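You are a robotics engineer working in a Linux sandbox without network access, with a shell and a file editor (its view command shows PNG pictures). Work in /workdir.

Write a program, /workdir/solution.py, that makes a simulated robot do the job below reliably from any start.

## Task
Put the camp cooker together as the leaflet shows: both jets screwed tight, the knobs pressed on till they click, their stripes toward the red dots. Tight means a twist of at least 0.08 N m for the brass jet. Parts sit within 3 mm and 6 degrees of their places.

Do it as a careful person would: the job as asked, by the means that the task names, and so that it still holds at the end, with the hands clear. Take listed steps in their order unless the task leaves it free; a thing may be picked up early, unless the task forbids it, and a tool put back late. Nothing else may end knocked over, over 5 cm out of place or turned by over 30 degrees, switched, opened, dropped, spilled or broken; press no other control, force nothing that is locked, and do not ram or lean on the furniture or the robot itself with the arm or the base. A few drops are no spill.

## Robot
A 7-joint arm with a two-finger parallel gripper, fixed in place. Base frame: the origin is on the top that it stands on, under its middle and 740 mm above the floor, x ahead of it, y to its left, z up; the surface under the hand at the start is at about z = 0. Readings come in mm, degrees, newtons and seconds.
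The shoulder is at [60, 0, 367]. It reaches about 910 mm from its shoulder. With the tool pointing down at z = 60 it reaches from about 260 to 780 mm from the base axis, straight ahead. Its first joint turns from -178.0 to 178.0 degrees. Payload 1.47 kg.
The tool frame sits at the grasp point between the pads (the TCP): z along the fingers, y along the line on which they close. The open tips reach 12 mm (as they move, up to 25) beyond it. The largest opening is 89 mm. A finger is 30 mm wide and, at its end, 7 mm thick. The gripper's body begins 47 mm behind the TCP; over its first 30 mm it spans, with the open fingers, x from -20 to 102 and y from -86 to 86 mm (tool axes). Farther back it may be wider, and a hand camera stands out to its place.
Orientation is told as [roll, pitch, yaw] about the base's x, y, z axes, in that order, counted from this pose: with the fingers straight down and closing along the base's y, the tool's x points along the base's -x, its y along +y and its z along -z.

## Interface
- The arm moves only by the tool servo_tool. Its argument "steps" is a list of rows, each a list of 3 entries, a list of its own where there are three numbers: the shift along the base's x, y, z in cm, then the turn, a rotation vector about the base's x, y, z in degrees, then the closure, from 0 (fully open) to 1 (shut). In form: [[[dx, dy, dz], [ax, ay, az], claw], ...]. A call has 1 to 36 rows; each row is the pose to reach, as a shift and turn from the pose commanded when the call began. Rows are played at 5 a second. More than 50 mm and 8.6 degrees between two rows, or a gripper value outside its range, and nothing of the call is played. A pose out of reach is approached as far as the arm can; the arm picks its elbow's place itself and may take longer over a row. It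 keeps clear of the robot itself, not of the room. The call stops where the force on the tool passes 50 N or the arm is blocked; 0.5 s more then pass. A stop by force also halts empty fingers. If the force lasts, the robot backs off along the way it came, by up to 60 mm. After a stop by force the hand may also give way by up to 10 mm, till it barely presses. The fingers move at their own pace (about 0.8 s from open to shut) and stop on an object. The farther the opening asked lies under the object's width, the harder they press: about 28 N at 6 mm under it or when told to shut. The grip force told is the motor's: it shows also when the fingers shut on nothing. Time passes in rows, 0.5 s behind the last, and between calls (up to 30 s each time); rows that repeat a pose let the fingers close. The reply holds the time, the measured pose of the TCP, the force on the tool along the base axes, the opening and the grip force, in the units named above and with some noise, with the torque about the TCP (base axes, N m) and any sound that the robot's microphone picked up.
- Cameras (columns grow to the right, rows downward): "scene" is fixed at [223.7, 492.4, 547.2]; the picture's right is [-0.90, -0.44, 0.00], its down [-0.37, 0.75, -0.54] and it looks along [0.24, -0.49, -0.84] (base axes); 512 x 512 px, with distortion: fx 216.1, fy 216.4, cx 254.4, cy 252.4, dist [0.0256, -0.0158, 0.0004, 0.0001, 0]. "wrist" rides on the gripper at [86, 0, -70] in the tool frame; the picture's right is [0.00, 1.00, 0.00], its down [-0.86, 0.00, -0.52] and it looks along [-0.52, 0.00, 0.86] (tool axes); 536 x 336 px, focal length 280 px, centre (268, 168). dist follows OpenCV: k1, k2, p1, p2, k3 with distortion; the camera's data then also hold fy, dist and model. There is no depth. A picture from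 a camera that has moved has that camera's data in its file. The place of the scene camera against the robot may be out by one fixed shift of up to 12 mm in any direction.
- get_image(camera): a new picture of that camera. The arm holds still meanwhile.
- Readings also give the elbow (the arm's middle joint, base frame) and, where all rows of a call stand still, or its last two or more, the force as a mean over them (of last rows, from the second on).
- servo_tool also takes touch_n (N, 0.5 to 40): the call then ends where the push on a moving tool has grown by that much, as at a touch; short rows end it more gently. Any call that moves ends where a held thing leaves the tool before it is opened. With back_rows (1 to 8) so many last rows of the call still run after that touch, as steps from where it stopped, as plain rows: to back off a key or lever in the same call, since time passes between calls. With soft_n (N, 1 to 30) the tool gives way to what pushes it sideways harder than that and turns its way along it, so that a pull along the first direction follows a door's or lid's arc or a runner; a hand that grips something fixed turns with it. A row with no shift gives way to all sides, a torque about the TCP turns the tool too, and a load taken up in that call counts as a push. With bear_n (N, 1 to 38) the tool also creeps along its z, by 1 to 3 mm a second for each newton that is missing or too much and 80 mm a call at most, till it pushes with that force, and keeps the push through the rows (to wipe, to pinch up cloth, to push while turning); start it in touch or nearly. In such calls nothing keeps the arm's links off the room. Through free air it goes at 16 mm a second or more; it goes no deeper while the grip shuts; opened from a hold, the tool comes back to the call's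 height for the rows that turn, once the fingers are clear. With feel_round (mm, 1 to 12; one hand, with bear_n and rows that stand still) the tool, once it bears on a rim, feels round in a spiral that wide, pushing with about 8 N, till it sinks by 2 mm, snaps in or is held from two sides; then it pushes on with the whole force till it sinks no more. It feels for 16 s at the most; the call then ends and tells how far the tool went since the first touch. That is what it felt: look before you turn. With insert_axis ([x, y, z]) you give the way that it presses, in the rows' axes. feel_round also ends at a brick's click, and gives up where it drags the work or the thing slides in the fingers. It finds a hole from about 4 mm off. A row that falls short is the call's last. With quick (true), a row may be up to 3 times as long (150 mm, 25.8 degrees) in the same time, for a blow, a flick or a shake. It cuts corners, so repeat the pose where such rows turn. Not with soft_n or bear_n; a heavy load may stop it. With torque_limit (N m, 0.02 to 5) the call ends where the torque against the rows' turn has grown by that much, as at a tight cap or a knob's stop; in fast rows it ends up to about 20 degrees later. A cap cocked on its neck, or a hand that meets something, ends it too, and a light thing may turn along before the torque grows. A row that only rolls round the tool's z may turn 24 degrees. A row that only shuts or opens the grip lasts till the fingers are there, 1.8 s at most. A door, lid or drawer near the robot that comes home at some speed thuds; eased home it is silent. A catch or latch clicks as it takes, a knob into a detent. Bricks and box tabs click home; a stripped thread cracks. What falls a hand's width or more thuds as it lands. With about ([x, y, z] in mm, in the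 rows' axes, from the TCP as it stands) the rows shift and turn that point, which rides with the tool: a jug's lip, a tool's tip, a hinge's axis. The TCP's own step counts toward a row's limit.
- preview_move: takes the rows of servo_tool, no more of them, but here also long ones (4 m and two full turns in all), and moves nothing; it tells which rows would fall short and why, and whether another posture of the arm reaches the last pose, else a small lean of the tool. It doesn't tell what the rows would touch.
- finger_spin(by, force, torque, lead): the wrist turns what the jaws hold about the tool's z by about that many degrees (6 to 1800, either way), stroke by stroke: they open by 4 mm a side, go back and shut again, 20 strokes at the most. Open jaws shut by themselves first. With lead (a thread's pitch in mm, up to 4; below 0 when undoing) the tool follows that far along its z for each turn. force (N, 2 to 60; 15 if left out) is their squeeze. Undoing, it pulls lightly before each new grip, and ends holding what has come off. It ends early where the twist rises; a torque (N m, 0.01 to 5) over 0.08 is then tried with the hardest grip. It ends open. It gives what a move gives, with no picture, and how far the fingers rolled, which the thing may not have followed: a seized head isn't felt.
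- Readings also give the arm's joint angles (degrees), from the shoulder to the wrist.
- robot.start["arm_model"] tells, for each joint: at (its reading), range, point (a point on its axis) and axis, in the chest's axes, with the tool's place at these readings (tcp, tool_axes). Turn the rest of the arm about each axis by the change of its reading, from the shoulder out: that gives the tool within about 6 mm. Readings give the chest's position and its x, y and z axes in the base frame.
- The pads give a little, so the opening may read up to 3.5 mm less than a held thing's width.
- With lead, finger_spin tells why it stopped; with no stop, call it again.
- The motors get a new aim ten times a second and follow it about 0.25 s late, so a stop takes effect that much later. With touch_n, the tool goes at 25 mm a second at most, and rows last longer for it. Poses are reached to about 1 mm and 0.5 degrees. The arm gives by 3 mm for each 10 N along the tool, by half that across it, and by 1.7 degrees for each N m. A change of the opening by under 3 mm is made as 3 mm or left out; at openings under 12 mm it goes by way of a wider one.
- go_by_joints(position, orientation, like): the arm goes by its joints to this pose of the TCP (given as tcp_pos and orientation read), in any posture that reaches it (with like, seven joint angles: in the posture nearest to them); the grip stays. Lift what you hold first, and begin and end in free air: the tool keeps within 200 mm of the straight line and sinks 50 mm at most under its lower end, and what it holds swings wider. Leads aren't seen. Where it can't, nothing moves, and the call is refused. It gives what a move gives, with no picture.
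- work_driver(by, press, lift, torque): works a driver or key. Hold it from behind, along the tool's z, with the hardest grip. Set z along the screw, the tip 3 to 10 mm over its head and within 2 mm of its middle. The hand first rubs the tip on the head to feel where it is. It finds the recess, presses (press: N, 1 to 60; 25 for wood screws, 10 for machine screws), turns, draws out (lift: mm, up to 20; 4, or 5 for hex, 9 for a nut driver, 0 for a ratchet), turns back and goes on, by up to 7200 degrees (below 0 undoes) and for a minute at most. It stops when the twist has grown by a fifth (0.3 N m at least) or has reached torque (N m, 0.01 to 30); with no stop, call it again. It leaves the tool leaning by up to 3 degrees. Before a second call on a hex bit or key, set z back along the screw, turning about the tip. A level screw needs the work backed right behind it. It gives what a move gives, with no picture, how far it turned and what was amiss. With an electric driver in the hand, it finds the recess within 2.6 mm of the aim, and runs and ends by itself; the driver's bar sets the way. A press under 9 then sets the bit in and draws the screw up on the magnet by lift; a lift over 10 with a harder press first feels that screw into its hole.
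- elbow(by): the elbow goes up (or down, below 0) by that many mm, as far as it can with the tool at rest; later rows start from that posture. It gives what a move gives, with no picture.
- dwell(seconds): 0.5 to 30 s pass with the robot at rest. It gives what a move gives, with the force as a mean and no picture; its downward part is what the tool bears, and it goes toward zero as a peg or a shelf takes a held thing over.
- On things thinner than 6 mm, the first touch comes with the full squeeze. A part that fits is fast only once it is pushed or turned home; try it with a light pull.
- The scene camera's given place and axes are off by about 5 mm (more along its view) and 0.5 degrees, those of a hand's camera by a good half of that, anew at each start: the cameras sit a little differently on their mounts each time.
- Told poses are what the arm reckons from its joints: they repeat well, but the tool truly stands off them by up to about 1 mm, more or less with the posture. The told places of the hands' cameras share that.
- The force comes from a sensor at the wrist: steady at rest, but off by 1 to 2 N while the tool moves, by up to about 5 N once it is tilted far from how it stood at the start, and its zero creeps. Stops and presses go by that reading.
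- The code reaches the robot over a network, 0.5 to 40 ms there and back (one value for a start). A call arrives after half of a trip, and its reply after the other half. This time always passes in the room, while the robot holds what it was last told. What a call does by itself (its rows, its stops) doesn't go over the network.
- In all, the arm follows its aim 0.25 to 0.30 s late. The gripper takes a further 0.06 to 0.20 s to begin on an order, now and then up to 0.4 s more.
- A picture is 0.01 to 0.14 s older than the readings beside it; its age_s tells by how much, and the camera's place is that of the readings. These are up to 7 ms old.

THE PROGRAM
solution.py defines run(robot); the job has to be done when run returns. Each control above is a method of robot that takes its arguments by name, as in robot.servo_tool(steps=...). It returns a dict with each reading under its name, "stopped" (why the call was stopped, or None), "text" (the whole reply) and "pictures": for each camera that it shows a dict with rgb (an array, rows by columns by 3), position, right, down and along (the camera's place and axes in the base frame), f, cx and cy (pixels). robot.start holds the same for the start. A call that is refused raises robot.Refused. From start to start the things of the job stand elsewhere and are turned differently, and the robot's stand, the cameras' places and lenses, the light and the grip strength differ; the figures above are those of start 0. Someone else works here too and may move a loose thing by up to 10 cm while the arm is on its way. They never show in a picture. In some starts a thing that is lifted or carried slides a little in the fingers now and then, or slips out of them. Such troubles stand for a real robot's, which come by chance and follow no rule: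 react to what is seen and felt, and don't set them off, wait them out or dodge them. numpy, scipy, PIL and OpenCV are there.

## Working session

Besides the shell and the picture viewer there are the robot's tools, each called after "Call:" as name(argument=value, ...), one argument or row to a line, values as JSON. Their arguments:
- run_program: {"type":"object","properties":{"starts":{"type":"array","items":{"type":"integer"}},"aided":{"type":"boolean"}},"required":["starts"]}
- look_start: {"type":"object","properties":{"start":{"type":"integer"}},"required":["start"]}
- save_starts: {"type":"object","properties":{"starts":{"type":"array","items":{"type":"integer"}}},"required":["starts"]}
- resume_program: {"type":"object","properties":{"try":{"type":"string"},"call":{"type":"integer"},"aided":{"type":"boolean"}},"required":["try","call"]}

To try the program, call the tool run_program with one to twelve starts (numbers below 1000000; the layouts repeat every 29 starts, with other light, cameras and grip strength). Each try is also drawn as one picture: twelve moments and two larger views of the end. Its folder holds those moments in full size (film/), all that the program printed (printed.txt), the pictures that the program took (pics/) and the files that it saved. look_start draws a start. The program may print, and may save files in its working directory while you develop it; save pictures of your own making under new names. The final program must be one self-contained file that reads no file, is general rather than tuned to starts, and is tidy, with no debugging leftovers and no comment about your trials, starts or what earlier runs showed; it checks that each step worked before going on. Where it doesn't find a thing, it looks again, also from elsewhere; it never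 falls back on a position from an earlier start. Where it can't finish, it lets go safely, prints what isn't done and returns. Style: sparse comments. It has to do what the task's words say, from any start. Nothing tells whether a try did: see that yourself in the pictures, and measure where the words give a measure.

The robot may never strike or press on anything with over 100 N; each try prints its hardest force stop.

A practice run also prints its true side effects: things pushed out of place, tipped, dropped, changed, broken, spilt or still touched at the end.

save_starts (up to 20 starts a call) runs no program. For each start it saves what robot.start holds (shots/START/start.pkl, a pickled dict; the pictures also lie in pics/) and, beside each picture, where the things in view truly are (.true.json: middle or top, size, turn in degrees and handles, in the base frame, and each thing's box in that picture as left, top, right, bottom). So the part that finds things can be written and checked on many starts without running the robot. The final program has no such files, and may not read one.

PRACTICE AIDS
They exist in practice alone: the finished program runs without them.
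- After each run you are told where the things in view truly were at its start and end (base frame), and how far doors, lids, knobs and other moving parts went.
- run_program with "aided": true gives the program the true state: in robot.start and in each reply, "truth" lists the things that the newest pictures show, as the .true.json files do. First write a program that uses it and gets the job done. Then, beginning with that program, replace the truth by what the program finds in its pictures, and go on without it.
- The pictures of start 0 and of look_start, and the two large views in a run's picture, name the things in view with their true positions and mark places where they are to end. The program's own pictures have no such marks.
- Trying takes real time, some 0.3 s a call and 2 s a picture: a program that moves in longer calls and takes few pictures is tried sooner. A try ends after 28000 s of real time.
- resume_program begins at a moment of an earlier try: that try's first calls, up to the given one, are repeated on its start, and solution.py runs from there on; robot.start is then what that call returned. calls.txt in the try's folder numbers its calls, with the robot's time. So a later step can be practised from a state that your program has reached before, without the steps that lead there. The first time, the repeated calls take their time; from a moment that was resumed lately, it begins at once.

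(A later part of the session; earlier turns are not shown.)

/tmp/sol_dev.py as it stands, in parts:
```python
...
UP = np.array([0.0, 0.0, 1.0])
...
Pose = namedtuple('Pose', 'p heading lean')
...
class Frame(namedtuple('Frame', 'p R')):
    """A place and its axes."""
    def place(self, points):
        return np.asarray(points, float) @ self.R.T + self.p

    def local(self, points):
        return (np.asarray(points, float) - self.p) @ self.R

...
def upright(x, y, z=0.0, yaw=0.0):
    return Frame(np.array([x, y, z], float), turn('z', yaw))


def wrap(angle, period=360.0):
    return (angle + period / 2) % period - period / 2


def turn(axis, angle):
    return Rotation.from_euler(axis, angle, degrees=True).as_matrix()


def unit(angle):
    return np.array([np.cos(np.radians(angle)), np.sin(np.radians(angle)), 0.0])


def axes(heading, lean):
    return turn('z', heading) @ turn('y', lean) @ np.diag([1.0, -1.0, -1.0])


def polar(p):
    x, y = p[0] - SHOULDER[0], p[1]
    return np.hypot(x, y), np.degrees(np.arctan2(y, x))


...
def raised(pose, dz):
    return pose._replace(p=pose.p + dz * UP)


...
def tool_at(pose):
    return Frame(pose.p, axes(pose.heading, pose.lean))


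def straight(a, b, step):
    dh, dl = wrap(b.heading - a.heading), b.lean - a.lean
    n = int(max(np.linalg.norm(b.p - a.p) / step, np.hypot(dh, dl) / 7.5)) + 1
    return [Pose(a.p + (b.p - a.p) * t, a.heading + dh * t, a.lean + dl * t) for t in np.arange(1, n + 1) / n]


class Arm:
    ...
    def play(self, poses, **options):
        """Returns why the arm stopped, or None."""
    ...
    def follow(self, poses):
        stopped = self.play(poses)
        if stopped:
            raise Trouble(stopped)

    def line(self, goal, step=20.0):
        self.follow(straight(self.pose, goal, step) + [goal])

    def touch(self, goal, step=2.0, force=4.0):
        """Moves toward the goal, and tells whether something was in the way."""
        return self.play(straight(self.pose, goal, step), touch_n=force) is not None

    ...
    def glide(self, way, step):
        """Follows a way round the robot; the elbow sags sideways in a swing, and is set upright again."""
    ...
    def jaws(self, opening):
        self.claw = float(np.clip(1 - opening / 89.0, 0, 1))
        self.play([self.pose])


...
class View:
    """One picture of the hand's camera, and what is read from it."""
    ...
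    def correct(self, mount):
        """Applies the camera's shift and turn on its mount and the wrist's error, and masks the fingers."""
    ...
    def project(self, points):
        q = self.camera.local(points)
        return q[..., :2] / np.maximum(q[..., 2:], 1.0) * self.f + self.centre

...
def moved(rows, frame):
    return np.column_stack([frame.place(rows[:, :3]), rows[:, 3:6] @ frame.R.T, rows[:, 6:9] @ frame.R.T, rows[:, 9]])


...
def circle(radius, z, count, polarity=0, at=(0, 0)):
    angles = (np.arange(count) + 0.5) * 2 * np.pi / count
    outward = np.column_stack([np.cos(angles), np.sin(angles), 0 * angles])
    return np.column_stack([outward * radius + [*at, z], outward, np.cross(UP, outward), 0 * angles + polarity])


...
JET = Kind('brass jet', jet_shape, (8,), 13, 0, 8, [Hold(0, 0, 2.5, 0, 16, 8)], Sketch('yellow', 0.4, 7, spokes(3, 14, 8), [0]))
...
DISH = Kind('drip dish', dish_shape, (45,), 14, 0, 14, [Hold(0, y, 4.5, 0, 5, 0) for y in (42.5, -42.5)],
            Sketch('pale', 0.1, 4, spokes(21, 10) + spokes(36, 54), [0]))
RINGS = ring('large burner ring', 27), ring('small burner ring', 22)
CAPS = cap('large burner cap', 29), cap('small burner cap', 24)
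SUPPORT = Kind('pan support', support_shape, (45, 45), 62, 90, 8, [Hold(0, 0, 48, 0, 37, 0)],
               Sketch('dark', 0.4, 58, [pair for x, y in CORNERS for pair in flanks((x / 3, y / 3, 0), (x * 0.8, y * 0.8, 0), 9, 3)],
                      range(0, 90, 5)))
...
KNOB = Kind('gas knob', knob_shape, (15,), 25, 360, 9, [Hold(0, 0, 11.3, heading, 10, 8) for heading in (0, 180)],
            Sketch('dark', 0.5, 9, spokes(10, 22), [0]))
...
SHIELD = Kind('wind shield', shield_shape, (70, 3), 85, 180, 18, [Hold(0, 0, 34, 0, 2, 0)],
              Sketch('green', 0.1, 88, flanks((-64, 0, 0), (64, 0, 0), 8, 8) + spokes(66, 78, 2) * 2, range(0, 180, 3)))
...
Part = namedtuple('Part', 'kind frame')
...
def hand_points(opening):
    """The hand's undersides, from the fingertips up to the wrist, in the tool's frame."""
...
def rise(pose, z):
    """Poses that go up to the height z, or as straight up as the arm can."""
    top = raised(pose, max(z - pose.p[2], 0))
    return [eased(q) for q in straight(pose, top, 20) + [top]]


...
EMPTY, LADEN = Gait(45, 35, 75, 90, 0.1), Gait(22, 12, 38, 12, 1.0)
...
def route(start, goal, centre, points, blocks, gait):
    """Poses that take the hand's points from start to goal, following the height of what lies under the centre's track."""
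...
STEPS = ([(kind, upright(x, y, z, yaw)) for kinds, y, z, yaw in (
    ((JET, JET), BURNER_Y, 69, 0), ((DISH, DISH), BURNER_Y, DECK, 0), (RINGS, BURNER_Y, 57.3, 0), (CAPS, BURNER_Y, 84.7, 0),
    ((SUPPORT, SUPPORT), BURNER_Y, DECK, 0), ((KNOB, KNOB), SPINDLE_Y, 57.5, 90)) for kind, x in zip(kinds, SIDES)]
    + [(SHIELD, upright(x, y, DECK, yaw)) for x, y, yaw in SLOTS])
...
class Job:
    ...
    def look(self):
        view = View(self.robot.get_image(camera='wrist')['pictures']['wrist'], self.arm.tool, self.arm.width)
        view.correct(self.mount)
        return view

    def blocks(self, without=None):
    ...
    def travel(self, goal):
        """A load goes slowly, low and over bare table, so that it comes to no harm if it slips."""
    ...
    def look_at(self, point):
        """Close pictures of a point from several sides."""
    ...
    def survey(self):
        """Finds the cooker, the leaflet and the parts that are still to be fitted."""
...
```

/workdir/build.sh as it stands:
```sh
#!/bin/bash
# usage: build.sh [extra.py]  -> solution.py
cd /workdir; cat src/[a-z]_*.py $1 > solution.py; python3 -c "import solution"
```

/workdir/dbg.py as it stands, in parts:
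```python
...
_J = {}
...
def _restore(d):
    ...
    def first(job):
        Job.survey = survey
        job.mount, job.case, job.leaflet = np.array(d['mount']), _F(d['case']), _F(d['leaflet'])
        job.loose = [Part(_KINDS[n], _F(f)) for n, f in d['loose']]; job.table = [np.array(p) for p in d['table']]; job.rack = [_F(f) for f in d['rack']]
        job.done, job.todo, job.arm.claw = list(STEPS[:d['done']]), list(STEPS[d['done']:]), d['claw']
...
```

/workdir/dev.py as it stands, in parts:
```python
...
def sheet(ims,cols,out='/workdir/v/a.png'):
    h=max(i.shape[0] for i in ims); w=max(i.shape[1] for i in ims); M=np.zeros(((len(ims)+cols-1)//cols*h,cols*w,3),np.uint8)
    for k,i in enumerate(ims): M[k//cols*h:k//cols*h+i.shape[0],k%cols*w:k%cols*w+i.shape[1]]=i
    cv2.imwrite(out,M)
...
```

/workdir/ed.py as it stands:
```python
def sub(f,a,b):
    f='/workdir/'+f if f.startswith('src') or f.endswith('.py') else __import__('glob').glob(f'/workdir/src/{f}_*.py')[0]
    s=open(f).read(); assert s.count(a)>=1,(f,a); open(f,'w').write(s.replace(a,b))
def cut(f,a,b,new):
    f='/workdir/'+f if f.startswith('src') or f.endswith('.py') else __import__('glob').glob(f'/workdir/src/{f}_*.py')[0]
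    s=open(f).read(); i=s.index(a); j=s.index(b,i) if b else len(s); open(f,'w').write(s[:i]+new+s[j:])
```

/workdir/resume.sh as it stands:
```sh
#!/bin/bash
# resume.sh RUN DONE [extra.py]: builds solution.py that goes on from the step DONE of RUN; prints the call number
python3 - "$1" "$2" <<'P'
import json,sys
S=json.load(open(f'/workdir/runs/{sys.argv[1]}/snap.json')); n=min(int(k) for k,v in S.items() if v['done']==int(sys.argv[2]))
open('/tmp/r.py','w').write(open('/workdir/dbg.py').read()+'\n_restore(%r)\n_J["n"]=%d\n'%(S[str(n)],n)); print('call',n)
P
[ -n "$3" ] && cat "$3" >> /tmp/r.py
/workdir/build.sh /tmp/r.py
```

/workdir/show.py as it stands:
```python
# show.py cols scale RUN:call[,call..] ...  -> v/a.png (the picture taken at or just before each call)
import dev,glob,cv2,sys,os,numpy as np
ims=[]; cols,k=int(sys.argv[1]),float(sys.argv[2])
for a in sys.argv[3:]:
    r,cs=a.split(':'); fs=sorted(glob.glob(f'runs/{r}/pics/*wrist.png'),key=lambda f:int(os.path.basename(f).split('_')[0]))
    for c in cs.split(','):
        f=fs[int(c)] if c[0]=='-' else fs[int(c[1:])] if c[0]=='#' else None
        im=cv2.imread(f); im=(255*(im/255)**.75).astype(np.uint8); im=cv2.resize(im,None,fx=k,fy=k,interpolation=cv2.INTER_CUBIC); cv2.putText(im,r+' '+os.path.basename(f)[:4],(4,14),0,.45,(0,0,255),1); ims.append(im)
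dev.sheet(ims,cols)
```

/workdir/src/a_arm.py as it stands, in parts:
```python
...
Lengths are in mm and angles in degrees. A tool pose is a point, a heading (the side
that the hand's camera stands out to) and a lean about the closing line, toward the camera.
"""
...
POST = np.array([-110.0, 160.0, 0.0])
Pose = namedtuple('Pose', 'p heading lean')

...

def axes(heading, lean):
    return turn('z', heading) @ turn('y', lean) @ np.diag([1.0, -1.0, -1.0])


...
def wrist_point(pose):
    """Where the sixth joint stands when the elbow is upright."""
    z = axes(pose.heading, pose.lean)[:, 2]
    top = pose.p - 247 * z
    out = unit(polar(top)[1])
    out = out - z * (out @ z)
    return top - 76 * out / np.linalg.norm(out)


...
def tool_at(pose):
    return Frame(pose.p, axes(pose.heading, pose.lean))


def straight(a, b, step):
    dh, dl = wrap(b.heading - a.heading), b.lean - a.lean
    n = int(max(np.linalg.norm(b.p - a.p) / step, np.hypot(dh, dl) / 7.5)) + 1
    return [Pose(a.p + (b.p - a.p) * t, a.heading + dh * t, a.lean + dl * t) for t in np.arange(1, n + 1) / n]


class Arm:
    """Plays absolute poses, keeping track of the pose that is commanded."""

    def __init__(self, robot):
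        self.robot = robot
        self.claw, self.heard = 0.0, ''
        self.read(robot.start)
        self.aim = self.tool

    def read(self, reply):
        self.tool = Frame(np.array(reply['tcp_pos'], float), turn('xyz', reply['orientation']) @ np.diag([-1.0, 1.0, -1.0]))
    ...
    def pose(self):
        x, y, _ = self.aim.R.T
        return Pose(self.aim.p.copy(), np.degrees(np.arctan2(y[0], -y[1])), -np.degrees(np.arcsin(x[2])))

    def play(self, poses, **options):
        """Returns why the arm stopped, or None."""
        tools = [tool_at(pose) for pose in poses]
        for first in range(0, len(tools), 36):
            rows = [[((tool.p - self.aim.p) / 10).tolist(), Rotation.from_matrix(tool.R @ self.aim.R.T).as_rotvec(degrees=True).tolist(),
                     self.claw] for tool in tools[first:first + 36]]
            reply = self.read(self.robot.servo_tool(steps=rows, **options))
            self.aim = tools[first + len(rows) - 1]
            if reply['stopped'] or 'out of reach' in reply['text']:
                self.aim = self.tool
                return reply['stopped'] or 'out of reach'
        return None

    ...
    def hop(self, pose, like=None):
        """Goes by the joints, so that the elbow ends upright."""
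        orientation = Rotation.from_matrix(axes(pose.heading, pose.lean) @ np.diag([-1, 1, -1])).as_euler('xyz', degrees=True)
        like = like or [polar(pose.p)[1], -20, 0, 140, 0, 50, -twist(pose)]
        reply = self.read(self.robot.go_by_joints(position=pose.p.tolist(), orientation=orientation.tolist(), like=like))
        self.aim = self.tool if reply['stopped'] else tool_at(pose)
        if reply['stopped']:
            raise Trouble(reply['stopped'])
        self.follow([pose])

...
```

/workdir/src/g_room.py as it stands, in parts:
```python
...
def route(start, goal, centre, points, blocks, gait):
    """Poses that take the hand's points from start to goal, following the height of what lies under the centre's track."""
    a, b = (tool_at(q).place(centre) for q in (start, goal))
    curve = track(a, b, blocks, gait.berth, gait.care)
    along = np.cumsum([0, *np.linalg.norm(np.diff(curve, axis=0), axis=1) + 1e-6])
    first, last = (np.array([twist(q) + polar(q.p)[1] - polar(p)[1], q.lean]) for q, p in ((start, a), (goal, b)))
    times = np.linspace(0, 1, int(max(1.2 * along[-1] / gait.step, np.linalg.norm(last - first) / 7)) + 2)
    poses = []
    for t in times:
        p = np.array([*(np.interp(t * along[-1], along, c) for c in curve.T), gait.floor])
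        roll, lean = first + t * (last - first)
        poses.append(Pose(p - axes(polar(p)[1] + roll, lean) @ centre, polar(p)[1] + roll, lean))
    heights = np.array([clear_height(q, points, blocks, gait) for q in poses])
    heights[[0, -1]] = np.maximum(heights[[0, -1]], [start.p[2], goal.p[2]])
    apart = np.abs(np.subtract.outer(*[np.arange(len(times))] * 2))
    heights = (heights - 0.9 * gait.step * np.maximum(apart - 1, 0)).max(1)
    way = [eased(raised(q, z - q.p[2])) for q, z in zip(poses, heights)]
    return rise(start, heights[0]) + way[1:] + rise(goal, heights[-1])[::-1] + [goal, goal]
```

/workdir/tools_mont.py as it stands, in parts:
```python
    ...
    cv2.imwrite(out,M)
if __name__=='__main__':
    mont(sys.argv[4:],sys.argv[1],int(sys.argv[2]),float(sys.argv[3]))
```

```bash
cd /workdir && cat > drops.py <<'E'
import dev,pickle,glob,numpy as np,cv2
S=dev.load(); globals().update({k:v for k,v in S.items() if not k.startswith('__')})
KINDS={k.name:k for k in (JET,DISH,*RINGS,*CAPS,SUPPORT,KNOB,SHIELD)}
F=lambda f:Frame(np.array(f[0]),np.array(f[1]))
def load(pat='runs/*/drops.pkl'):
    out=[]
    for f in sorted(glob.glob(pat)):
        for d in pickle.load(open(f,'rb')):
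            vs=[]
            for rgb,told,tool,fl,c in d['views']:
                told=F(told); v=View(dict(rgb=rgb,position=told.p,right=told.R[:,0],down=told.R[:,1],along=told.R[:,2],f=fl,cx=c[0]+.5,cy=c[1]+.5),F(tool),89)
                v.rgb=rgb.astype(np.float32); v.rgb*=np.clip(155/np.percentile(v.rgb[...,1],90),.8,6); v.correct(np.r_[d['mount'],0,0,0][:9]); vs.append(v)
            out.append(dict(d,run=f.split('/')[1],views=vs,kind=KINDS[d['kind']],at=F(d['at']),case=F(d['case']),done=[Part(KINDS[n],F(f)) for n,f in d['done']],loose=[Part(KINDS[n],F(f)) for n,f in d['loose']]))
    return out
def crop(v,p,r,items=(),size=170):
    c=v.project(np.array(p,float)[None])[0]; h=r*v.f/np.linalg.norm(v.camera.p-p); k=size/2/h
    im=cv2.warpAffine((255*(np.clip(v.rgb[...,::-1],0,255)/255)**.7).astype(np.uint8),np.array([[k,0,size/2-k*c[0]],[0,k,size/2-k*c[1]]]),(size,size),flags=cv2.INTER_CUBIC)
    for sh,fr in items:
        for u in v.project(moved(sh(fr.local(v.camera.p)),fr)[:,:3]): cv2.circle(im,tuple(int(x) for x in ((u-c)*k+size/2)*8),7,(0,0,255),-1,cv2.LINE_AA,3)
    return im
if __name__=='__main__':
    ims=[]
    for i,d in enumerate(load()):
        t=d['truth']; print(i,d['run'],d['kind'].name,d['at'].p.round(),t and (t['centre'],t['tilt'],t['size']))
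        if t and (t['tilt']>2 or t['centre'][2]>35):
            for k,v in enumerate(d['views']):
                im=crop(v,t['centre'],max(d['kind'].half)*1.3+12); cv2.putText(im,str(i),(3,13),0,.5,(0,0,255)); ims.append(im)
    dev.sheet(ims,8)
E
python3 drops.py
```

```text
0 034_start10 brass jet [331. -99.  97.] ([331.0, -99.0, 80.0], 0, [16.0, 16.0, 13.0])
1 034_start10 small burner ring [332. -99. 103.] ([335.0, -105.0, 78.0], 22, [44.0, 43.0, 34.0])
2 034_start10 small burner cap [ 290. -284.   40.] ([256.0, -323.0, 8.0], 0, [48.0, 48.0, 15.0])
3 034_start10 pan support [ 211. -301.   40.] ([151.0, -352.0, 31.0], 0, [90.0, 90.0, 62.0])
4 034_start10 gas knob [ 410. -187.   85.] ([479.0, -266.0, 11.0], 125, [30.0, 30.0, 25.0])
5 034_start5 brass jet [294. -43.  97.] ([315.0, -79.0, 63.0], 87, [16.0, 16.0, 13.0])
6 034_start5 drip dish [350. 281. 103.] ([353.0, 296.0, 97.0], 18, [89.0, 89.0, 14.0])
7 034_start5 small burner ring [295. -44.  90.] ([295.0, -42.0, 72.0], 0, [44.0, 43.0, 34.0])
8 034_start5 small burner cap [295. -44. 112.] ([346.0, -48.0, 63.0], 180, [48.0, 48.0, 15.0])
9 034_start5 pan support [ 447. -153.   85.] ([452.0, -159.0, 32.0], 1, [90.0, 90.0, 62.0])
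10 034_start5 gas knob [200. -52.  94.] ([219.0, -62.0, 68.0], 0, [30.0, 30.0, 25.0])
11 034_start8 brass jet [ 262. -116.   85.] ([250.0, -136.0, 7.0], 0, [16.0, 16.0, 13.0])
12 034_start8 small burner ring [460. -61.  48.] ([479.0, -133.0, 28.0], 85, [44.0, 43.0, 34.0])
13 034_start8 pan support [309.   4.  89.] ([343.0, -17.0, 86.0], 0, [90.0, 90.0, 62.0])
14 034_start8 gas knob [251. -40.  85.] ([400.0, -140.0, 11.0], 125, [30.0, 30.0, 25.0])
15 034_start9 brass jet [ 269. -144.   65.] ([270.0, -143.0, 7.0], 0, [16.0, 16.0, 13.0])
16 034_start9 drip dish [ 385. -164.   67.] ([383.0, -174.0, 7.0], 0, [89.0, 89.0, 14.0])
17 034_start9 small burner ring [325.   6.  89.] ([341.0, 9.0, 72.0], 0, [44.0, 43.0, 34.0])
18 034_start9 small burner cap [ 446. -312.   40.] ([436.0, -373.0, 8.0], 0, [48.0, 48.0, 15.0])
19 034_start9 pan support [415. 287. 103.] ([443.0, 175.0, 31.0], 180, [90.0, 90.0, 62.0])
20 034_start9 gas knob [ 265. -114.   85.] ([231.0, -109.0, 13.0], 180, [30.0, 30.0, 25.0])
```

View /workdir/v/a.png

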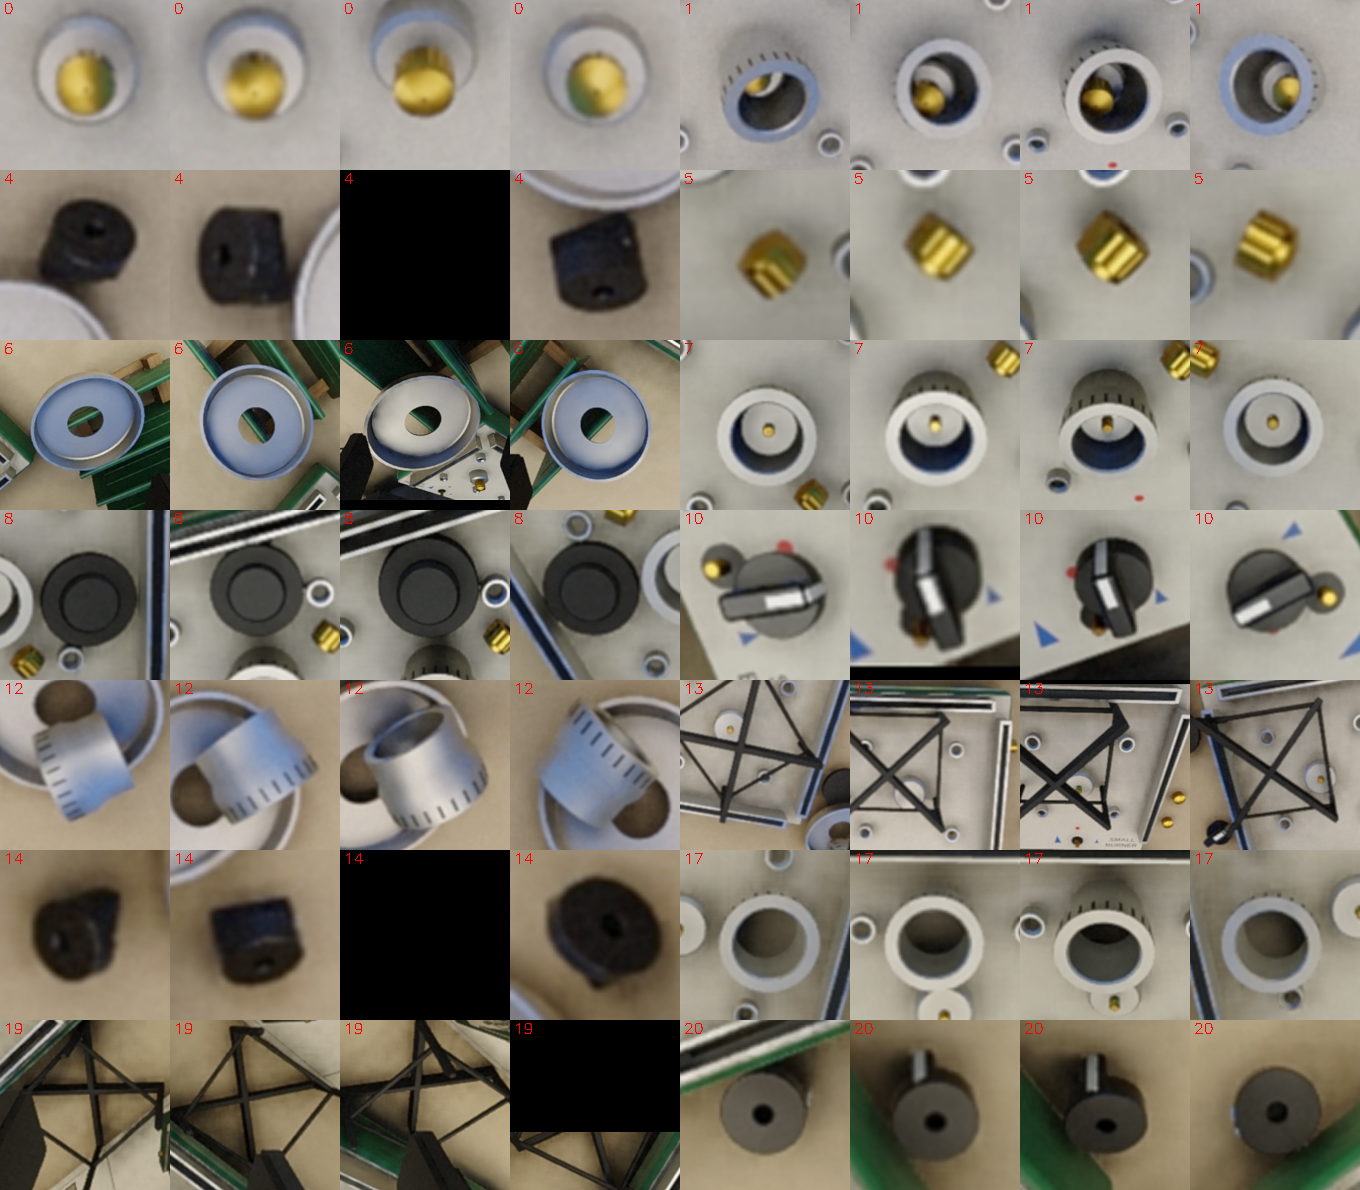

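```bash
cd /workdir
./py <<'E'
from ed import *
sub('a',"Pose = namedtuple('Pose', 'p heading lean')","Pose = namedtuple('Pose', 'p heading lean roll', defaults=[0.0])")
sub('a',"""that the hand's camera stands out to) and a lean about the closing line, toward the camera.""","""that the hand's camera stands out to), a lean about the closing line, toward the camera,
and a roll to the side.""")
sub('a',"""def axes(heading, lean):
    return turn('z', heading) @ turn('y', lean) @ np.diag([1.0, -1.0, -1.0])""","""def axes(heading, lean, roll=0.0):
    return turn('ZYX', [heading, lean, roll]) @ np.diag([1.0, -1.0, -1.0])""")
sub('a',"z = axes(pose.heading, pose.lean)[:, 2]","z = tool_at(pose).R[:, 2]")
sub('a',"return Frame(pose.p, axes(pose.heading, pose.lean))","""return Frame(pose.p, axes(*pose[1:]))


def pose_of(tool):
    return Pose(tool.p.copy(), *Rotation.from_matrix(tool.R @ np.diag([1, -1, -1])).as_euler('ZYX', degrees=True))""")
cut('a',"    dh, dl = wrap(b.heading","\n\nclass Arm","""    swing = wrap(np.subtract(b[1:], a[1:]))
    n = int(max(np.linalg.norm(b.p - a.p) / step, np.abs(swing).sum() / 8)) + 1
    return [Pose(a.p + (b.p - a.p) * t, *(a[1:] + swing * t)) for t in np.arange(1, n + 1) / n]
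""")
cut('a',"        x, y, _ = self.aim.R.T","\n    def play","        return pose_of(self.aim)\n")
sub('a',"Rotation.from_matrix(axes(pose.heading, pose.lean) @","Rotation.from_matrix(tool_at(pose).R @")
sub('g',"polar(p)[1], q.lean]) for","polar(p)[1], q.lean, q.roll]) for")
cut('g',"        roll, lean = first","    heights = np.array([clear","""        angles = first + t * (last - first) + [polar(p)[1], 0, 0]
        poses.append(Pose(p - axes(*angles) @ centre, *angles))
""")
E
cat > /tmp/x1.py <<'E'
def _sh(job, tag):
    job.look(); T = [t for t in _J['truth'] if t['name'] == 'wind shield' and t['centre'][1] > 330 and t['centre'][0] < 345]
    print(tag, 'tcp', job.arm.tool.p, 'w', job.arm.width, 'F', job.arm.force, [(t['centre'], t['yaw'], t['tilt']) for t in T]); return T
def _run(robot):
    job = Job(robot); job.survey(); arm = job.arm
    job.loose = [Part(SHIELD, upright(371, 508, 6, -90))]
    arm.follow(rise(arm.pose, 200)); arm.jaws(89); job.look_at(np.array([254., 440, 0]))
    for roll in (0, 15, 25):
        job.travel(Pose(np.array([215., 420, 150]), 90, 0)); t = _sh(job, 'seen')[0]
        yaw = wrap(t['yaw'] - 90, 180) + 90
        bead = np.array([*t['centre'][:2], 3]) + 39.5 * unit(yaw + 90)
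        arm.jaws(18); R = axes(yaw, 0, -roll)
        pose = Pose(bead - R @ [0, 0, 25], yaw, 0, -roll); print(R[:, 2])
        arm.line(raised(pose, 14)); arm.touch(raised(pose, -4), 1, 3); _sh(job, 'touch %d' % roll)
        arm.line(raised(arm.pose, -0.6))
        arm.jaws(0); arm.play([arm.pose]); _sh(job, 'shut')
        p0 = arm.pose
        for dz in (8, 25):
            arm.play(straight(arm.pose, raised(p0, dz), 3)); _sh(job, 'up %d' % dz)
        arm.play(straight(arm.pose, raised(p0, 2), 3)); arm.jaws(18); arm.line(raised(p0, 40))
E
./resume.sh 037_start3 13 /tmp/x1.py
```

```text
call 465
```

Call:
resume_program(
  try="037_start3",
  call=558,
  aided=true,
)

```text
start 3: the program ran to its end; ended at 1096 s after 6 calls; force stops 2, the hardest at 61 N; side effects: none; picture: runs/038_start3/film.png
truly, at the start (base frame, mm): cooker case middle [377.0, 146.0, 39.0], turned -97.0 degrees; drip dish middle [277.0, 563.0, 7.0], turned -166.0 degrees; large burner ring middle [397.0, -220.0, 17.0], turned -149.0 degrees; large burner cap middle [230.0, -324.0, 8.0], turned -14.0 degrees; pan support middle [70.0, 367.0, 31.0], turned 130.0 degrees; drip dish middle [593.0, -209.0, 7.0], turned 106.0 degrees; small burner ring middle [217.0, -209.0, 17.0], turned 101.0 degrees; small burner cap middle [278.0, -125.0, 8.0], turned -67.0 degrees; pan support middle [460.0, -361.0, 31.0], turned 35.0 degrees; wind shield middle [370.0, 492.0, 49.0], turned -88.0 degrees; wind shield middle [412.0, 493.0, 49.0], turned -88.0 degrees; wind shield middle [454.0, 495.0, 49.0], turned -88.0 degrees; wind shield middle [496.0, 496.0, 49.0], turned -88.0 degrees; gas knob middle [416.0, -83.0, 13.0], turned 5.0 degrees; gas knob middle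 [91.0, -189.0, 13.0], turned -70.0 degrees; cooker leaflet middle [650.0, 112.0, 133.0], turned -96.0 degrees
truly, at the end (base frame, mm): cooker case middle [376.0, 146.0, 39.0], turned -97.0 degrees; drip dish middle [380.0, 72.0, 62.0], turned 127.0 degrees; large burner ring middle [398.0, 230.0, 74.0], turned -86.0 degrees; large burner cap middle [399.0, 230.0, 93.0], turned 78.0 degrees; pan support middle [380.0, 72.0, 86.0], turned -7.0 degrees; drip dish middle [398.0, 230.0, 62.0], turned 136.0 degrees; small burner ring middle [379.0, 71.0, 74.0], turned 164.0 degrees; small burner cap middle [380.0, 72.0, 93.0], turned -24.0 degrees; pan support middle [399.0, 231.0, 86.0], turned 83.0 degrees; wind shield middle [371.0, 508.0, 49.0], turned -90.0 degrees; wind shield middle [254.0, 440.0, 2.0], turned -88.0 degrees; wind shield middle [404.0, 311.0, 98.0], turned 173.0 degrees; wind shield middle [367.0, -10.0, 97.0], turned 173.0 degrees; gas knob middle [306.0, 242.0, 70.0], turned -96.0 degrees; gas knob middle [286.0, 83.0, 70.0], turned -97.0 degrees; shield rack middle [434.0, 493.0, 13.0], turned -90.0 degrees
in (self.told_tool, self.told))
    ^^^^^^^^^^^^^^^^^
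  File "solution.py", line 234, in <genexpr>
    self.tool, camera = (nudged(f, np.r_[0, 0, 0, mount[6:]], self.wrist) for f in (self.told_tool, self.told))
                         ~~~~~~^^^^^^^^^^^^^^^^^^^^^^^^^^^^^^^^^^^^^^^^^^
  File "solution.py", line 314, in nudged
    R = Rotation.from_rotvec(pivot.R @ step[3:], degrees=True).as_matrix()
                             ~~~~~~~~^~~~~~~~~~
ValueError: matmul: Input operand 1 has a mismatch in its core dimension 0, with gufunc signature (n?,k),(k,m?)->(n?,m?) (size 0 is different from 3)

[466 #0 1087s] STOP FORCE  2, the hardest at 61 N servo_tool  [411.8, 491.1, 199.7] [41.9, 34.3, 15.4, 92.1, -10.3, 55.1, -30.2] [
END 1096.3 todo ['wind shield', 'wind shield', 'wind shield']
```

```bash
cd /workdir && sed -i "s/np.array(d\['mount'\]), _F/np.r_[d['mount'], 0, 0, 0][:9], _F/" dbg.py && ./resume.sh 037_start3 13 /tmp/x1.py
```

```text
call 465
```

Call:
resume_program(
  try="037_start3",
  call=558,
  aided=true,
)

```text
start 3: the program ran to its end; ended at 1176 s after 67 calls; force stops 0; side effects: none; picture: runs/039_start3/film.png
truly, at the start (base frame, mm): cooker case middle [377.0, 146.0, 39.0], turned -97.0 degrees; drip dish middle [277.0, 563.0, 7.0], turned -166.0 degrees; large burner ring middle [397.0, -220.0, 17.0], turned -149.0 degrees; large burner cap middle [230.0, -324.0, 8.0], turned -14.0 degrees; pan support middle [70.0, 367.0, 31.0], turned 130.0 degrees; drip dish middle [593.0, -209.0, 7.0], turned 106.0 degrees; small burner ring middle [217.0, -209.0, 17.0], turned 101.0 degrees; small burner cap middle [278.0, -125.0, 8.0], turned -67.0 degrees; pan support middle [460.0, -361.0, 31.0], turned 35.0 degrees; wind shield middle [370.0, 492.0, 49.0], turned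 -88.0 degrees; wind shield middle [412.0, 493.0, 49.0], turned -88.0 degrees; wind shield middle [454.0, 495.0, 49.0], turned -88.0 degrees; wind shield middle [496.0, 496.0, 49.0], turned -88.0 degrees; gas knob middle [416.0, -83.0, 13.0], turned 5.0 degrees; gas knob middle [91.0, -189.0, 13.0], turned -70.0 degrees; cooker leaflet middle [650.0, 112.0, 133.0], turned -96.0 degrees
truly, at the end (base frame, mm): cooker case middle [376.0, 146.0, 39.0], turned -97.0 degrees; drip dish middle [380.0, 72.0, 62.0], turned 127.0 degrees; large burner ring middle [398.0, 230.0, 74.0], turned -86.0 degrees; large burner cap middle [399.0, 230.0, 93.0], turned 78.0 degrees; pan support middle [380.0, 72.0, 86.0], turned -7.0 degrees; drip dish middle [398.0, 230.0, 62.0], turned 136.0 degrees; small burner ring middle [379.0, 71.0, 74.0], turned 164.0 degrees; small burner cap middle [380.0, 72.0, 93.0], turned -24.0 degrees; pan support middle [399.0, 231.0, 86.0], turned 83.0 degrees; wind shield middle [371.0, 508.0, 49.0], turned -90.0 degrees; wind shield middle [257.0, 441.0, 2.0], turned -88.0 degrees; wind shield middle [404.0, 311.0, 98.0], turned 173.0 degrees; wind shield middle [367.0, -10.0, 97.0], turned 173.0 degrees; gas knob middle [306.0, 242.0, 70.0], turned -96.0 degrees; gas knob middle [286.0, 83.0, 70.0], turned -97.0 degrees; shield rack middle [434.0, 493.0, 13.0], turned -90.0 degrees
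seen tcp [215.7 420.2 150.3] w 88.3 F [-0.5 -0.2  0. ] [([254.0, 440.0, 2.0], -88.0, 89)]
[ 0.  0. -1.]
touch 0 tcp [214.9 439.1  28.7] w 17.6 F [-0.4 -0.3  0.6] [([254.0, 440.0, 2.0], -88.0, 89)]
shut tcp [214.7 439.8  29.5] w 0.0 F [-0.7 -0.4  4.5] [([255.0, 440.0, 2.0], -88.0, 89)]
up 8 tcp [214.5 438.4  34.6] w 0.0 F [-0.4  0.   0.2] [([255.0, 440.0, 2.0], -88.0, 89)]
up 25 tcp [215.1 439.2  53.2] w 0.0 F [-0.4 -0.3  0.1] [([255.0, 440.0, 2.0], -88.0, 89)]
seen tcp [214.6 420.2 149.8] w 18.1 F [-0.3 -0.2  0.3] [([255.0, 440.0, 2.0], -88.0, 89)]
[ 0.3  0.  -1. ]
touch 15 tcp [209.3 438.2  27.8] w 18.1 F [-0.4  0.   0.4] [([255.0, 440.0, 2.0], -88.0, 89)]
shut tcp [209.1 439.   28.9] w 0.0 F [-1.  -0.3  4.6] [([256.0, 441.0, 2.0], -88.0, 89)]
up 8 tcp [208.9 438.   33. ] w 0.0 F [-0.4  0.1 -0.1] [([256.0, 441.0, 2.0], -88.0, 89)]
up 25 tcp [209.5 438.   52.3] w 0.0 F [-0.5  0.1  0. ] [([256.0, 441.0, 2.0], -88.0, 89)]
seen tcp [214.5 420.3 150.4] w 18.1 F [-0.4  0.1  0.2] [([256.0, 441.0, 2.0], -88.0, 89)]
[ 0.4  0.  -0.9]
touch 25 tcp [205.7 439.   28.9] w 18.1 F [-0.3 -0.1  0.4] [([256.0, 441.0, 2.0], -88.0, 89)]
shut tcp [205.6 439.   27.6] w 0.0 F [-0.5  0.   0.3] [([257.0, 441.0, 2.0], -88.0, 89)]
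up 8 tcp [205.8 439.3  35.9] w 0.0 F [-0.3  0.2  0. ] [([257.0, 441.0, 2.0], -88.0, 89)]
up 25 tcp [205.7 439.2  53.7] w 0.0 F [-0.5  0.2 -0.1] [([257.0, 441.0, 2.0], -88.0, 89)]
[466 #0 1087s] STOP FORCE  2, the hardest at 61 N servo_tool  [411.8, 491.1, 199.7] [41.9, 34.3, 15.4, 92.1, -10.3, 55.1, -30.2] [
[492 #7 1131s] STOP servo_tool stopped in row 3: the held thing left the tool; the commanded pose is now the measured one [214.5, 
[509 #12 1151s] STOP servo_tool stopped in row 3: the held thing left the tool; the commanded pose is now the measured one [208.9,
END 1176.2 todo ['wind shield', 'wind shield', 'wind shield']
```

```bash
cd /workdir && cut -c1-170 runs/039_start3/printed.txt; python3 show.py 3 0.85 039_start3:#1,#2,#3,#4,#6,#7,#9,#12,#14
```

```text
seen tcp [215.7 420.2 150.3] w 88.3 F [-0.5 -0.2  0. ] [([254.0, 440.0, 2.0], -88.0, 89)]
[ 0.  0. -1.]
touch 0 tcp [214.9 439.1  28.7] w 17.6 F [-0.4 -0.3  0.6] [([254.0, 440.0, 2.0], -88.0, 89)]
shut tcp [214.7 439.8  29.5] w 0.0 F [-0.7 -0.4  4.5] [([255.0, 440.0, 2.0], -88.0, 89)]
up 8 tcp [214.5 438.4  34.6] w 0.0 F [-0.4  0.   0.2] [([255.0, 440.0, 2.0], -88.0, 89)]
up 25 tcp [215.1 439.2  53.2] w 0.0 F [-0.4 -0.3  0.1] [([255.0, 440.0, 2.0], -88.0, 89)]
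seen tcp [214.6 420.2 149.8] w 18.1 F [-0.3 -0.2  0.3] [([255.0, 440.0, 2.0], -88.0, 89)]
[ 0.3  0.  -1. ]
touch 15 tcp [209.3 438.2  27.8] w 18.1 F [-0.4  0.   0.4] [([255.0, 440.0, 2.0], -88.0, 89)]
shut tcp [209.1 439.   28.9] w 0.0 F [-1.  -0.3  4.6] [([256.0, 441.0, 2.0], -88.0, 89)]
up 8 tcp [208.9 438.   33. ] w 0.0 F [-0.4  0.1 -0.1] [([256.0, 441.0, 2.0], -88.0, 89)]
up 25 tcp [209.5 438.   52.3] w 0.0 F [-0.5  0.1  0. ] [([256.0, 441.0, 2.0], -88.0, 89)]
seen tcp [214.5 420.3 150.4] w 18.1 F [-0.4  0.1  0.2] [([256.0, 441.0, 2.0], -88.0, 89)]
[ 0.4  0.  -0.9]
touch 25 tcp [205.7 439.   28.9] w 18.1 F [-0.3 -0.1  0.4] [([256.0, 441.0, 2.0], -88.0, 89)]
shut tcp [205.6 439.   27.6] w 0.0 F [-0.5  0.   0.3] [([257.0, 441.0, 2.0], -88.0, 89)]
up 8 tcp [205.8 439.3  35.9] w 0.0 F [-0.3  0.2  0. ] [([257.0, 441.0, 2.0], -88.0, 89)]
up 25 tcp [205.7 439.2  53.7] w 0.0 F [-0.5  0.2 -0.1] [([257.0, 441.0, 2.0], -88.0, 89)]
[466 #0 1087s] STOP FORCE  2, the hardest at 61 N servo_tool  [411.8, 491.1, 199.7] [41.9, 34.3, 15.4, 92.1, -10.3, 55.1, -30.2] [
[492 #7 1131s] STOP servo_tool stopped in row 3: the held thing left the tool; the commanded pose is now the measured one [214.5, 
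[509 #12 1151s] STOP servo_tool stopped in row 3: the held thing left the tool; the commanded pose is now the measured one [208.9,
END 1176.2 todo ['wind shield', 'wind shield', 'wind shield']
```

View /workdir/v/a.png

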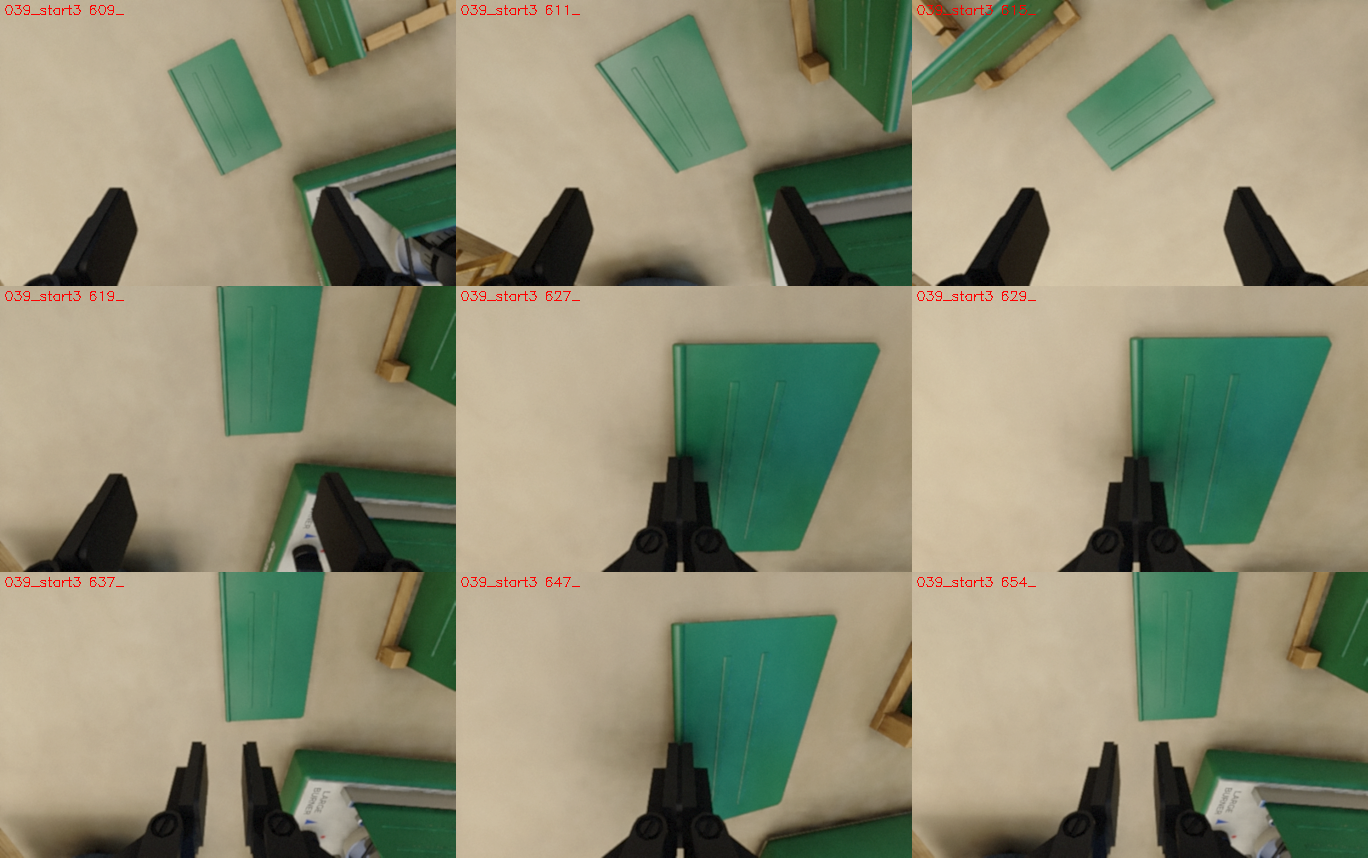

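```bash
cd /workdir
cat > /tmp/x1.py <<'E'
def _sh(job, tag):
    job.look(); T = [t for t in _J['truth'] if t['name'] == 'wind shield']; T = sorted(T, key=lambda t: np.linalg.norm(t['centre'] - job.arm.tool.p))[:1]
    print(tag, 'tcp', job.arm.tool.p, 'w', job.arm.width, 'F', job.arm.force, job.arm.joints, [(t['centre'], t['yaw'], t['tilt']) for t in T]); return T
def _run(robot):
    job = Job(robot); job.survey(); arm = job.arm
    job.loose = [Part(SHIELD, upright(371, 508, 6, -90))]; job.done.append(STEPS[13])
    arm.follow(rise(arm.pose, 200)); arm.jaws(89)
    c, yaw = np.array([254., 440, 0]), 92.0; left = unit(yaw + 90)
    job.travel(Pose(c + 120 * UP, yaw, 0))
    pose = Pose(c + 12 * UP, yaw, 0)
    low = pose._replace(p=pose.p + 2.8 * UP + 4 * left, roll=-2.0)
    arm.line(raised(low, 12)); print('touch', arm.touch(low, 1.5, 3))
    arm.line(low._replace(p=low.p - 7 * left), 2); _sh(job, 'swept')
    pose = pose._replace(p=pose.p - 2 * left + 1.5 * left)
    arm.line(raised(pose, 4), 2); arm.touch(raised(pose, -4), 1, 3); _sh(job, 'down')
    arm.line(raised(arm.pose, 0.8)); arm.jaws(80); arm.play([arm.pose]); _sh(job, 'shut')
    arm.line(raised(arm.pose, 10), 3); _sh(job, 'up')
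    pts = np.vstack([hand_points(85), [(x, y, 14) for x in (-70, -35, 0, 35, 70) for y in (-42, 0, 42)]])
    case = job.case; theta = 58; heading = case.yaw + 90
    R = axes(heading, 0, theta); foot = case.place([172 + 28, -40, 11])
    goal = Pose(foot - R @ [0, 42.5, 12.5], heading, 0, theta); print(R[:, 2], goal)
    out = goal._replace(p=goal.p + 25 * UP + 20 * case.R[:, 0])
    flat = Pose(out.p * [1, 1, 0] + 60 * case.R[:, 0] + 100 * UP, heading, 0)
    arm.glide(route(arm.pose, flat, np.zeros(3), pts, job.blocks(), LADEN._replace(berth=80)), 22); _sh(job, 'there')
    arm.line(out); _sh(job, 'rolled')
    arm.line(goal._replace(p=goal.p + 8 * case.R[:, 0]), 5); print('touch', arm.touch(goal._replace(p=goal.p - 8 * case.R[:, 0]), 1, 2.5)); _sh(job, 'at wall')
    arm.jaws(89); _sh(job, 'open'); p = arm.pose; arm.line(p._replace(p=p.p - 25 * R[:, 2]), 4); _sh(job, 'back')
    arm.line(Pose(arm.pose.p + 110 * UP, heading, 0)); _sh(job, 'over'); job.look_at(foot)
E
./resume.sh 037_start3 13 /tmp/x1.py
```

```text
call 465
```

Call:
resume_program(
  try="037_start3",
  call=558,
  aided=true,
)

```text
start 3: the program ran to its end; ended at 1157 s after 51 calls; force stops 0; side effects: none; picture: runs/040_start3/film.png
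truly, at the start (base frame, mm): cooker case middle [377.0, 146.0, 39.0], turned -97.0 degrees; drip dish middle [277.0, 563.0, 7.0], turned -166.0 degrees; large burner ring middle [397.0, -220.0, 17.0], turned -149.0 degrees; large burner cap middle [230.0, -324.0, 8.0], turned -14.0 degrees; pan support middle [70.0, 367.0, 31.0], turned 130.0 degrees; drip dish middle [593.0, -209.0, 7.0], turned 106.0 degrees; small burner ring middle [217.0, -209.0, 17.0], turned 101.0 degrees; small burner cap middle [278.0, -125.0, 8.0], turned -67.0 degrees; pan support middle [460.0, -361.0, 31.0], turned 35.0 degrees; wind shield middle [370.0, 492.0, 49.0], turned -88.0 degrees; wind shield middle [412.0, 493.0, 49.0], turned -88.0 degrees; wind shield middle [454.0, 495.0, 49.0], turned -88.0 degrees; wind shield middle [496.0, 496.0, 49.0], turned -88.0 degrees; gas knob middle [416.0, -83.0, 13.0], turned 5.0 degrees; gas knob middle [91.0, -189.0, 13.0], turned -70.0 degrees; cooker leaflet middle [650.0, 112.0, 133.0], turned -96.0 degrees
truly, at the end (base frame, mm): cooker case middle [376.0, 146.0, 39.0], turned -97.0 degrees; drip dish middle [380.0, 72.0, 62.0], turned 127.0 degrees; pan support middle [380.0, 72.0, 86.0], turned -7.0 degrees; small burner ring middle [379.0, 71.0, 74.0], turned 164.0 degrees; small burner cap middle [380.0, 72.0, 93.0], turned -24.0 degrees; wind shield middle [318.0, -23.0, 40.0], turned 175.0 degrees; wind shield middle [404.0, 311.0, 98.0], turned 173.0 degrees; wind shield middle [367.0, -4.0, 97.0], turned 173.0 degrees; gas knob middle [286.0, 83.0, 70.0], turned -97.0 degrees; cooker leaflet middle [650.0, 112.0, 133.0], turned -96.0 degrees
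touch False
swept tcp [256.9 439.8  15. ] w 88.3 F [-0.5 -0.5  0.2] [ 62.1  38.8   3.1 123.4 -12.7  17.3 -15.4] [([256.0, 440.0, 2.0], -88.0, 89)]
down tcp [254.9 440.5  11.9] w 88.8 F [-0.4 -0.6  1. ] [ 59.3  39.5   5.6 122.7 -11.3  18.1 -17.5] [([256.0, 440.0, 2.0], -88.0, 89)]
shut tcp [254.8 440.4  13.8] w 84.8 F [-0.6  0.3  2.5] [ 59.3  39.2   5.6 122.7 -11.3  18.5 -17.5] [([256.0, 440.0, 2.0], -88.0, 89)]
up tcp [254.8 439.9  22.5] w 84.8 F [-0.3 -0.3 -1. ] [ 58.9  37.7   6.1 123.4 -11.1  19.3 -17.7] [([255.0, 440.0, 11.0], -88.0, 89)]
[ 0.1  0.8 -0.5] Pose(p=array([317.2, -30.2,  53.8]), heading=np.float64(-6.8296528291397465), lean=0, roll=58)
there tcp [ 308.3 -109.9  100.1] w 84.8 F [-0.3  0.1 -0.9] [-21.2  -2.3  -2.8 168.6  -0.6  14.  -16.6] [([308.0, -110.0, 89.0], 173.0, 89)]
rolled tcp [315.1 -49.9  79.4] w 84.8 F [-0.2 -0.7 -0.7] [-34.5  28.5  -8.9 142.8  52.4  66.7 -84.6] [([316.0, -40.0, 73.0], 173.0, 31)]
touch True
at wall tcp [316.8 -37.4  53.7] w 84.8 F [-0.3 -1.2 -0.5] [-34.1  33.3  -6.8 142.   56.   63.7 -87.6] [([317.0, -28.0, 48.0], 173.0, 31)]
open tcp [316.8 -37.4  53.5] w 88.8 F [-0.5 -0.8 -0.5] [-34.1  33.4  -6.8 142.   56.1  63.7 -87.6] [([317.0, -27.0, 45.0], 173.0, 35)]
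back tcp [314.2 -58.1  67.3] w 88.8 F [-0.4 -0.3  0. ] [-35.4  31.5  -9.  140.8  52.2  66.5 -85.8] [([318.0, -23.0, 40.0], 175.0, 23)]
over tcp [314.2 -58.3 177.1] w 88.8 F [-0.3 -0.1 -0.3] [-24.3 -26.5  13.8 169.3  10.1  36.9 -13.4] [([367.0, -4.0, 97.0], 173.0, 5)]
[466 #0 1087s] STOP FORCE  2, the hardest at 61 N servo_tool  [412.3, 491.3, 200.0] [41.9, 34.3, 15.3, 92.0, -10.3, 55.2, -30.3] [
END 1156.7 todo ['wind shield', 'wind shield', 'wind shield']
```

```bash
cd /workdir && python3 show.py 3 0.85 040_start3:#1,#3,#4,#6,#7,#9,#10,-3,-1
```

```text
(no output)
```

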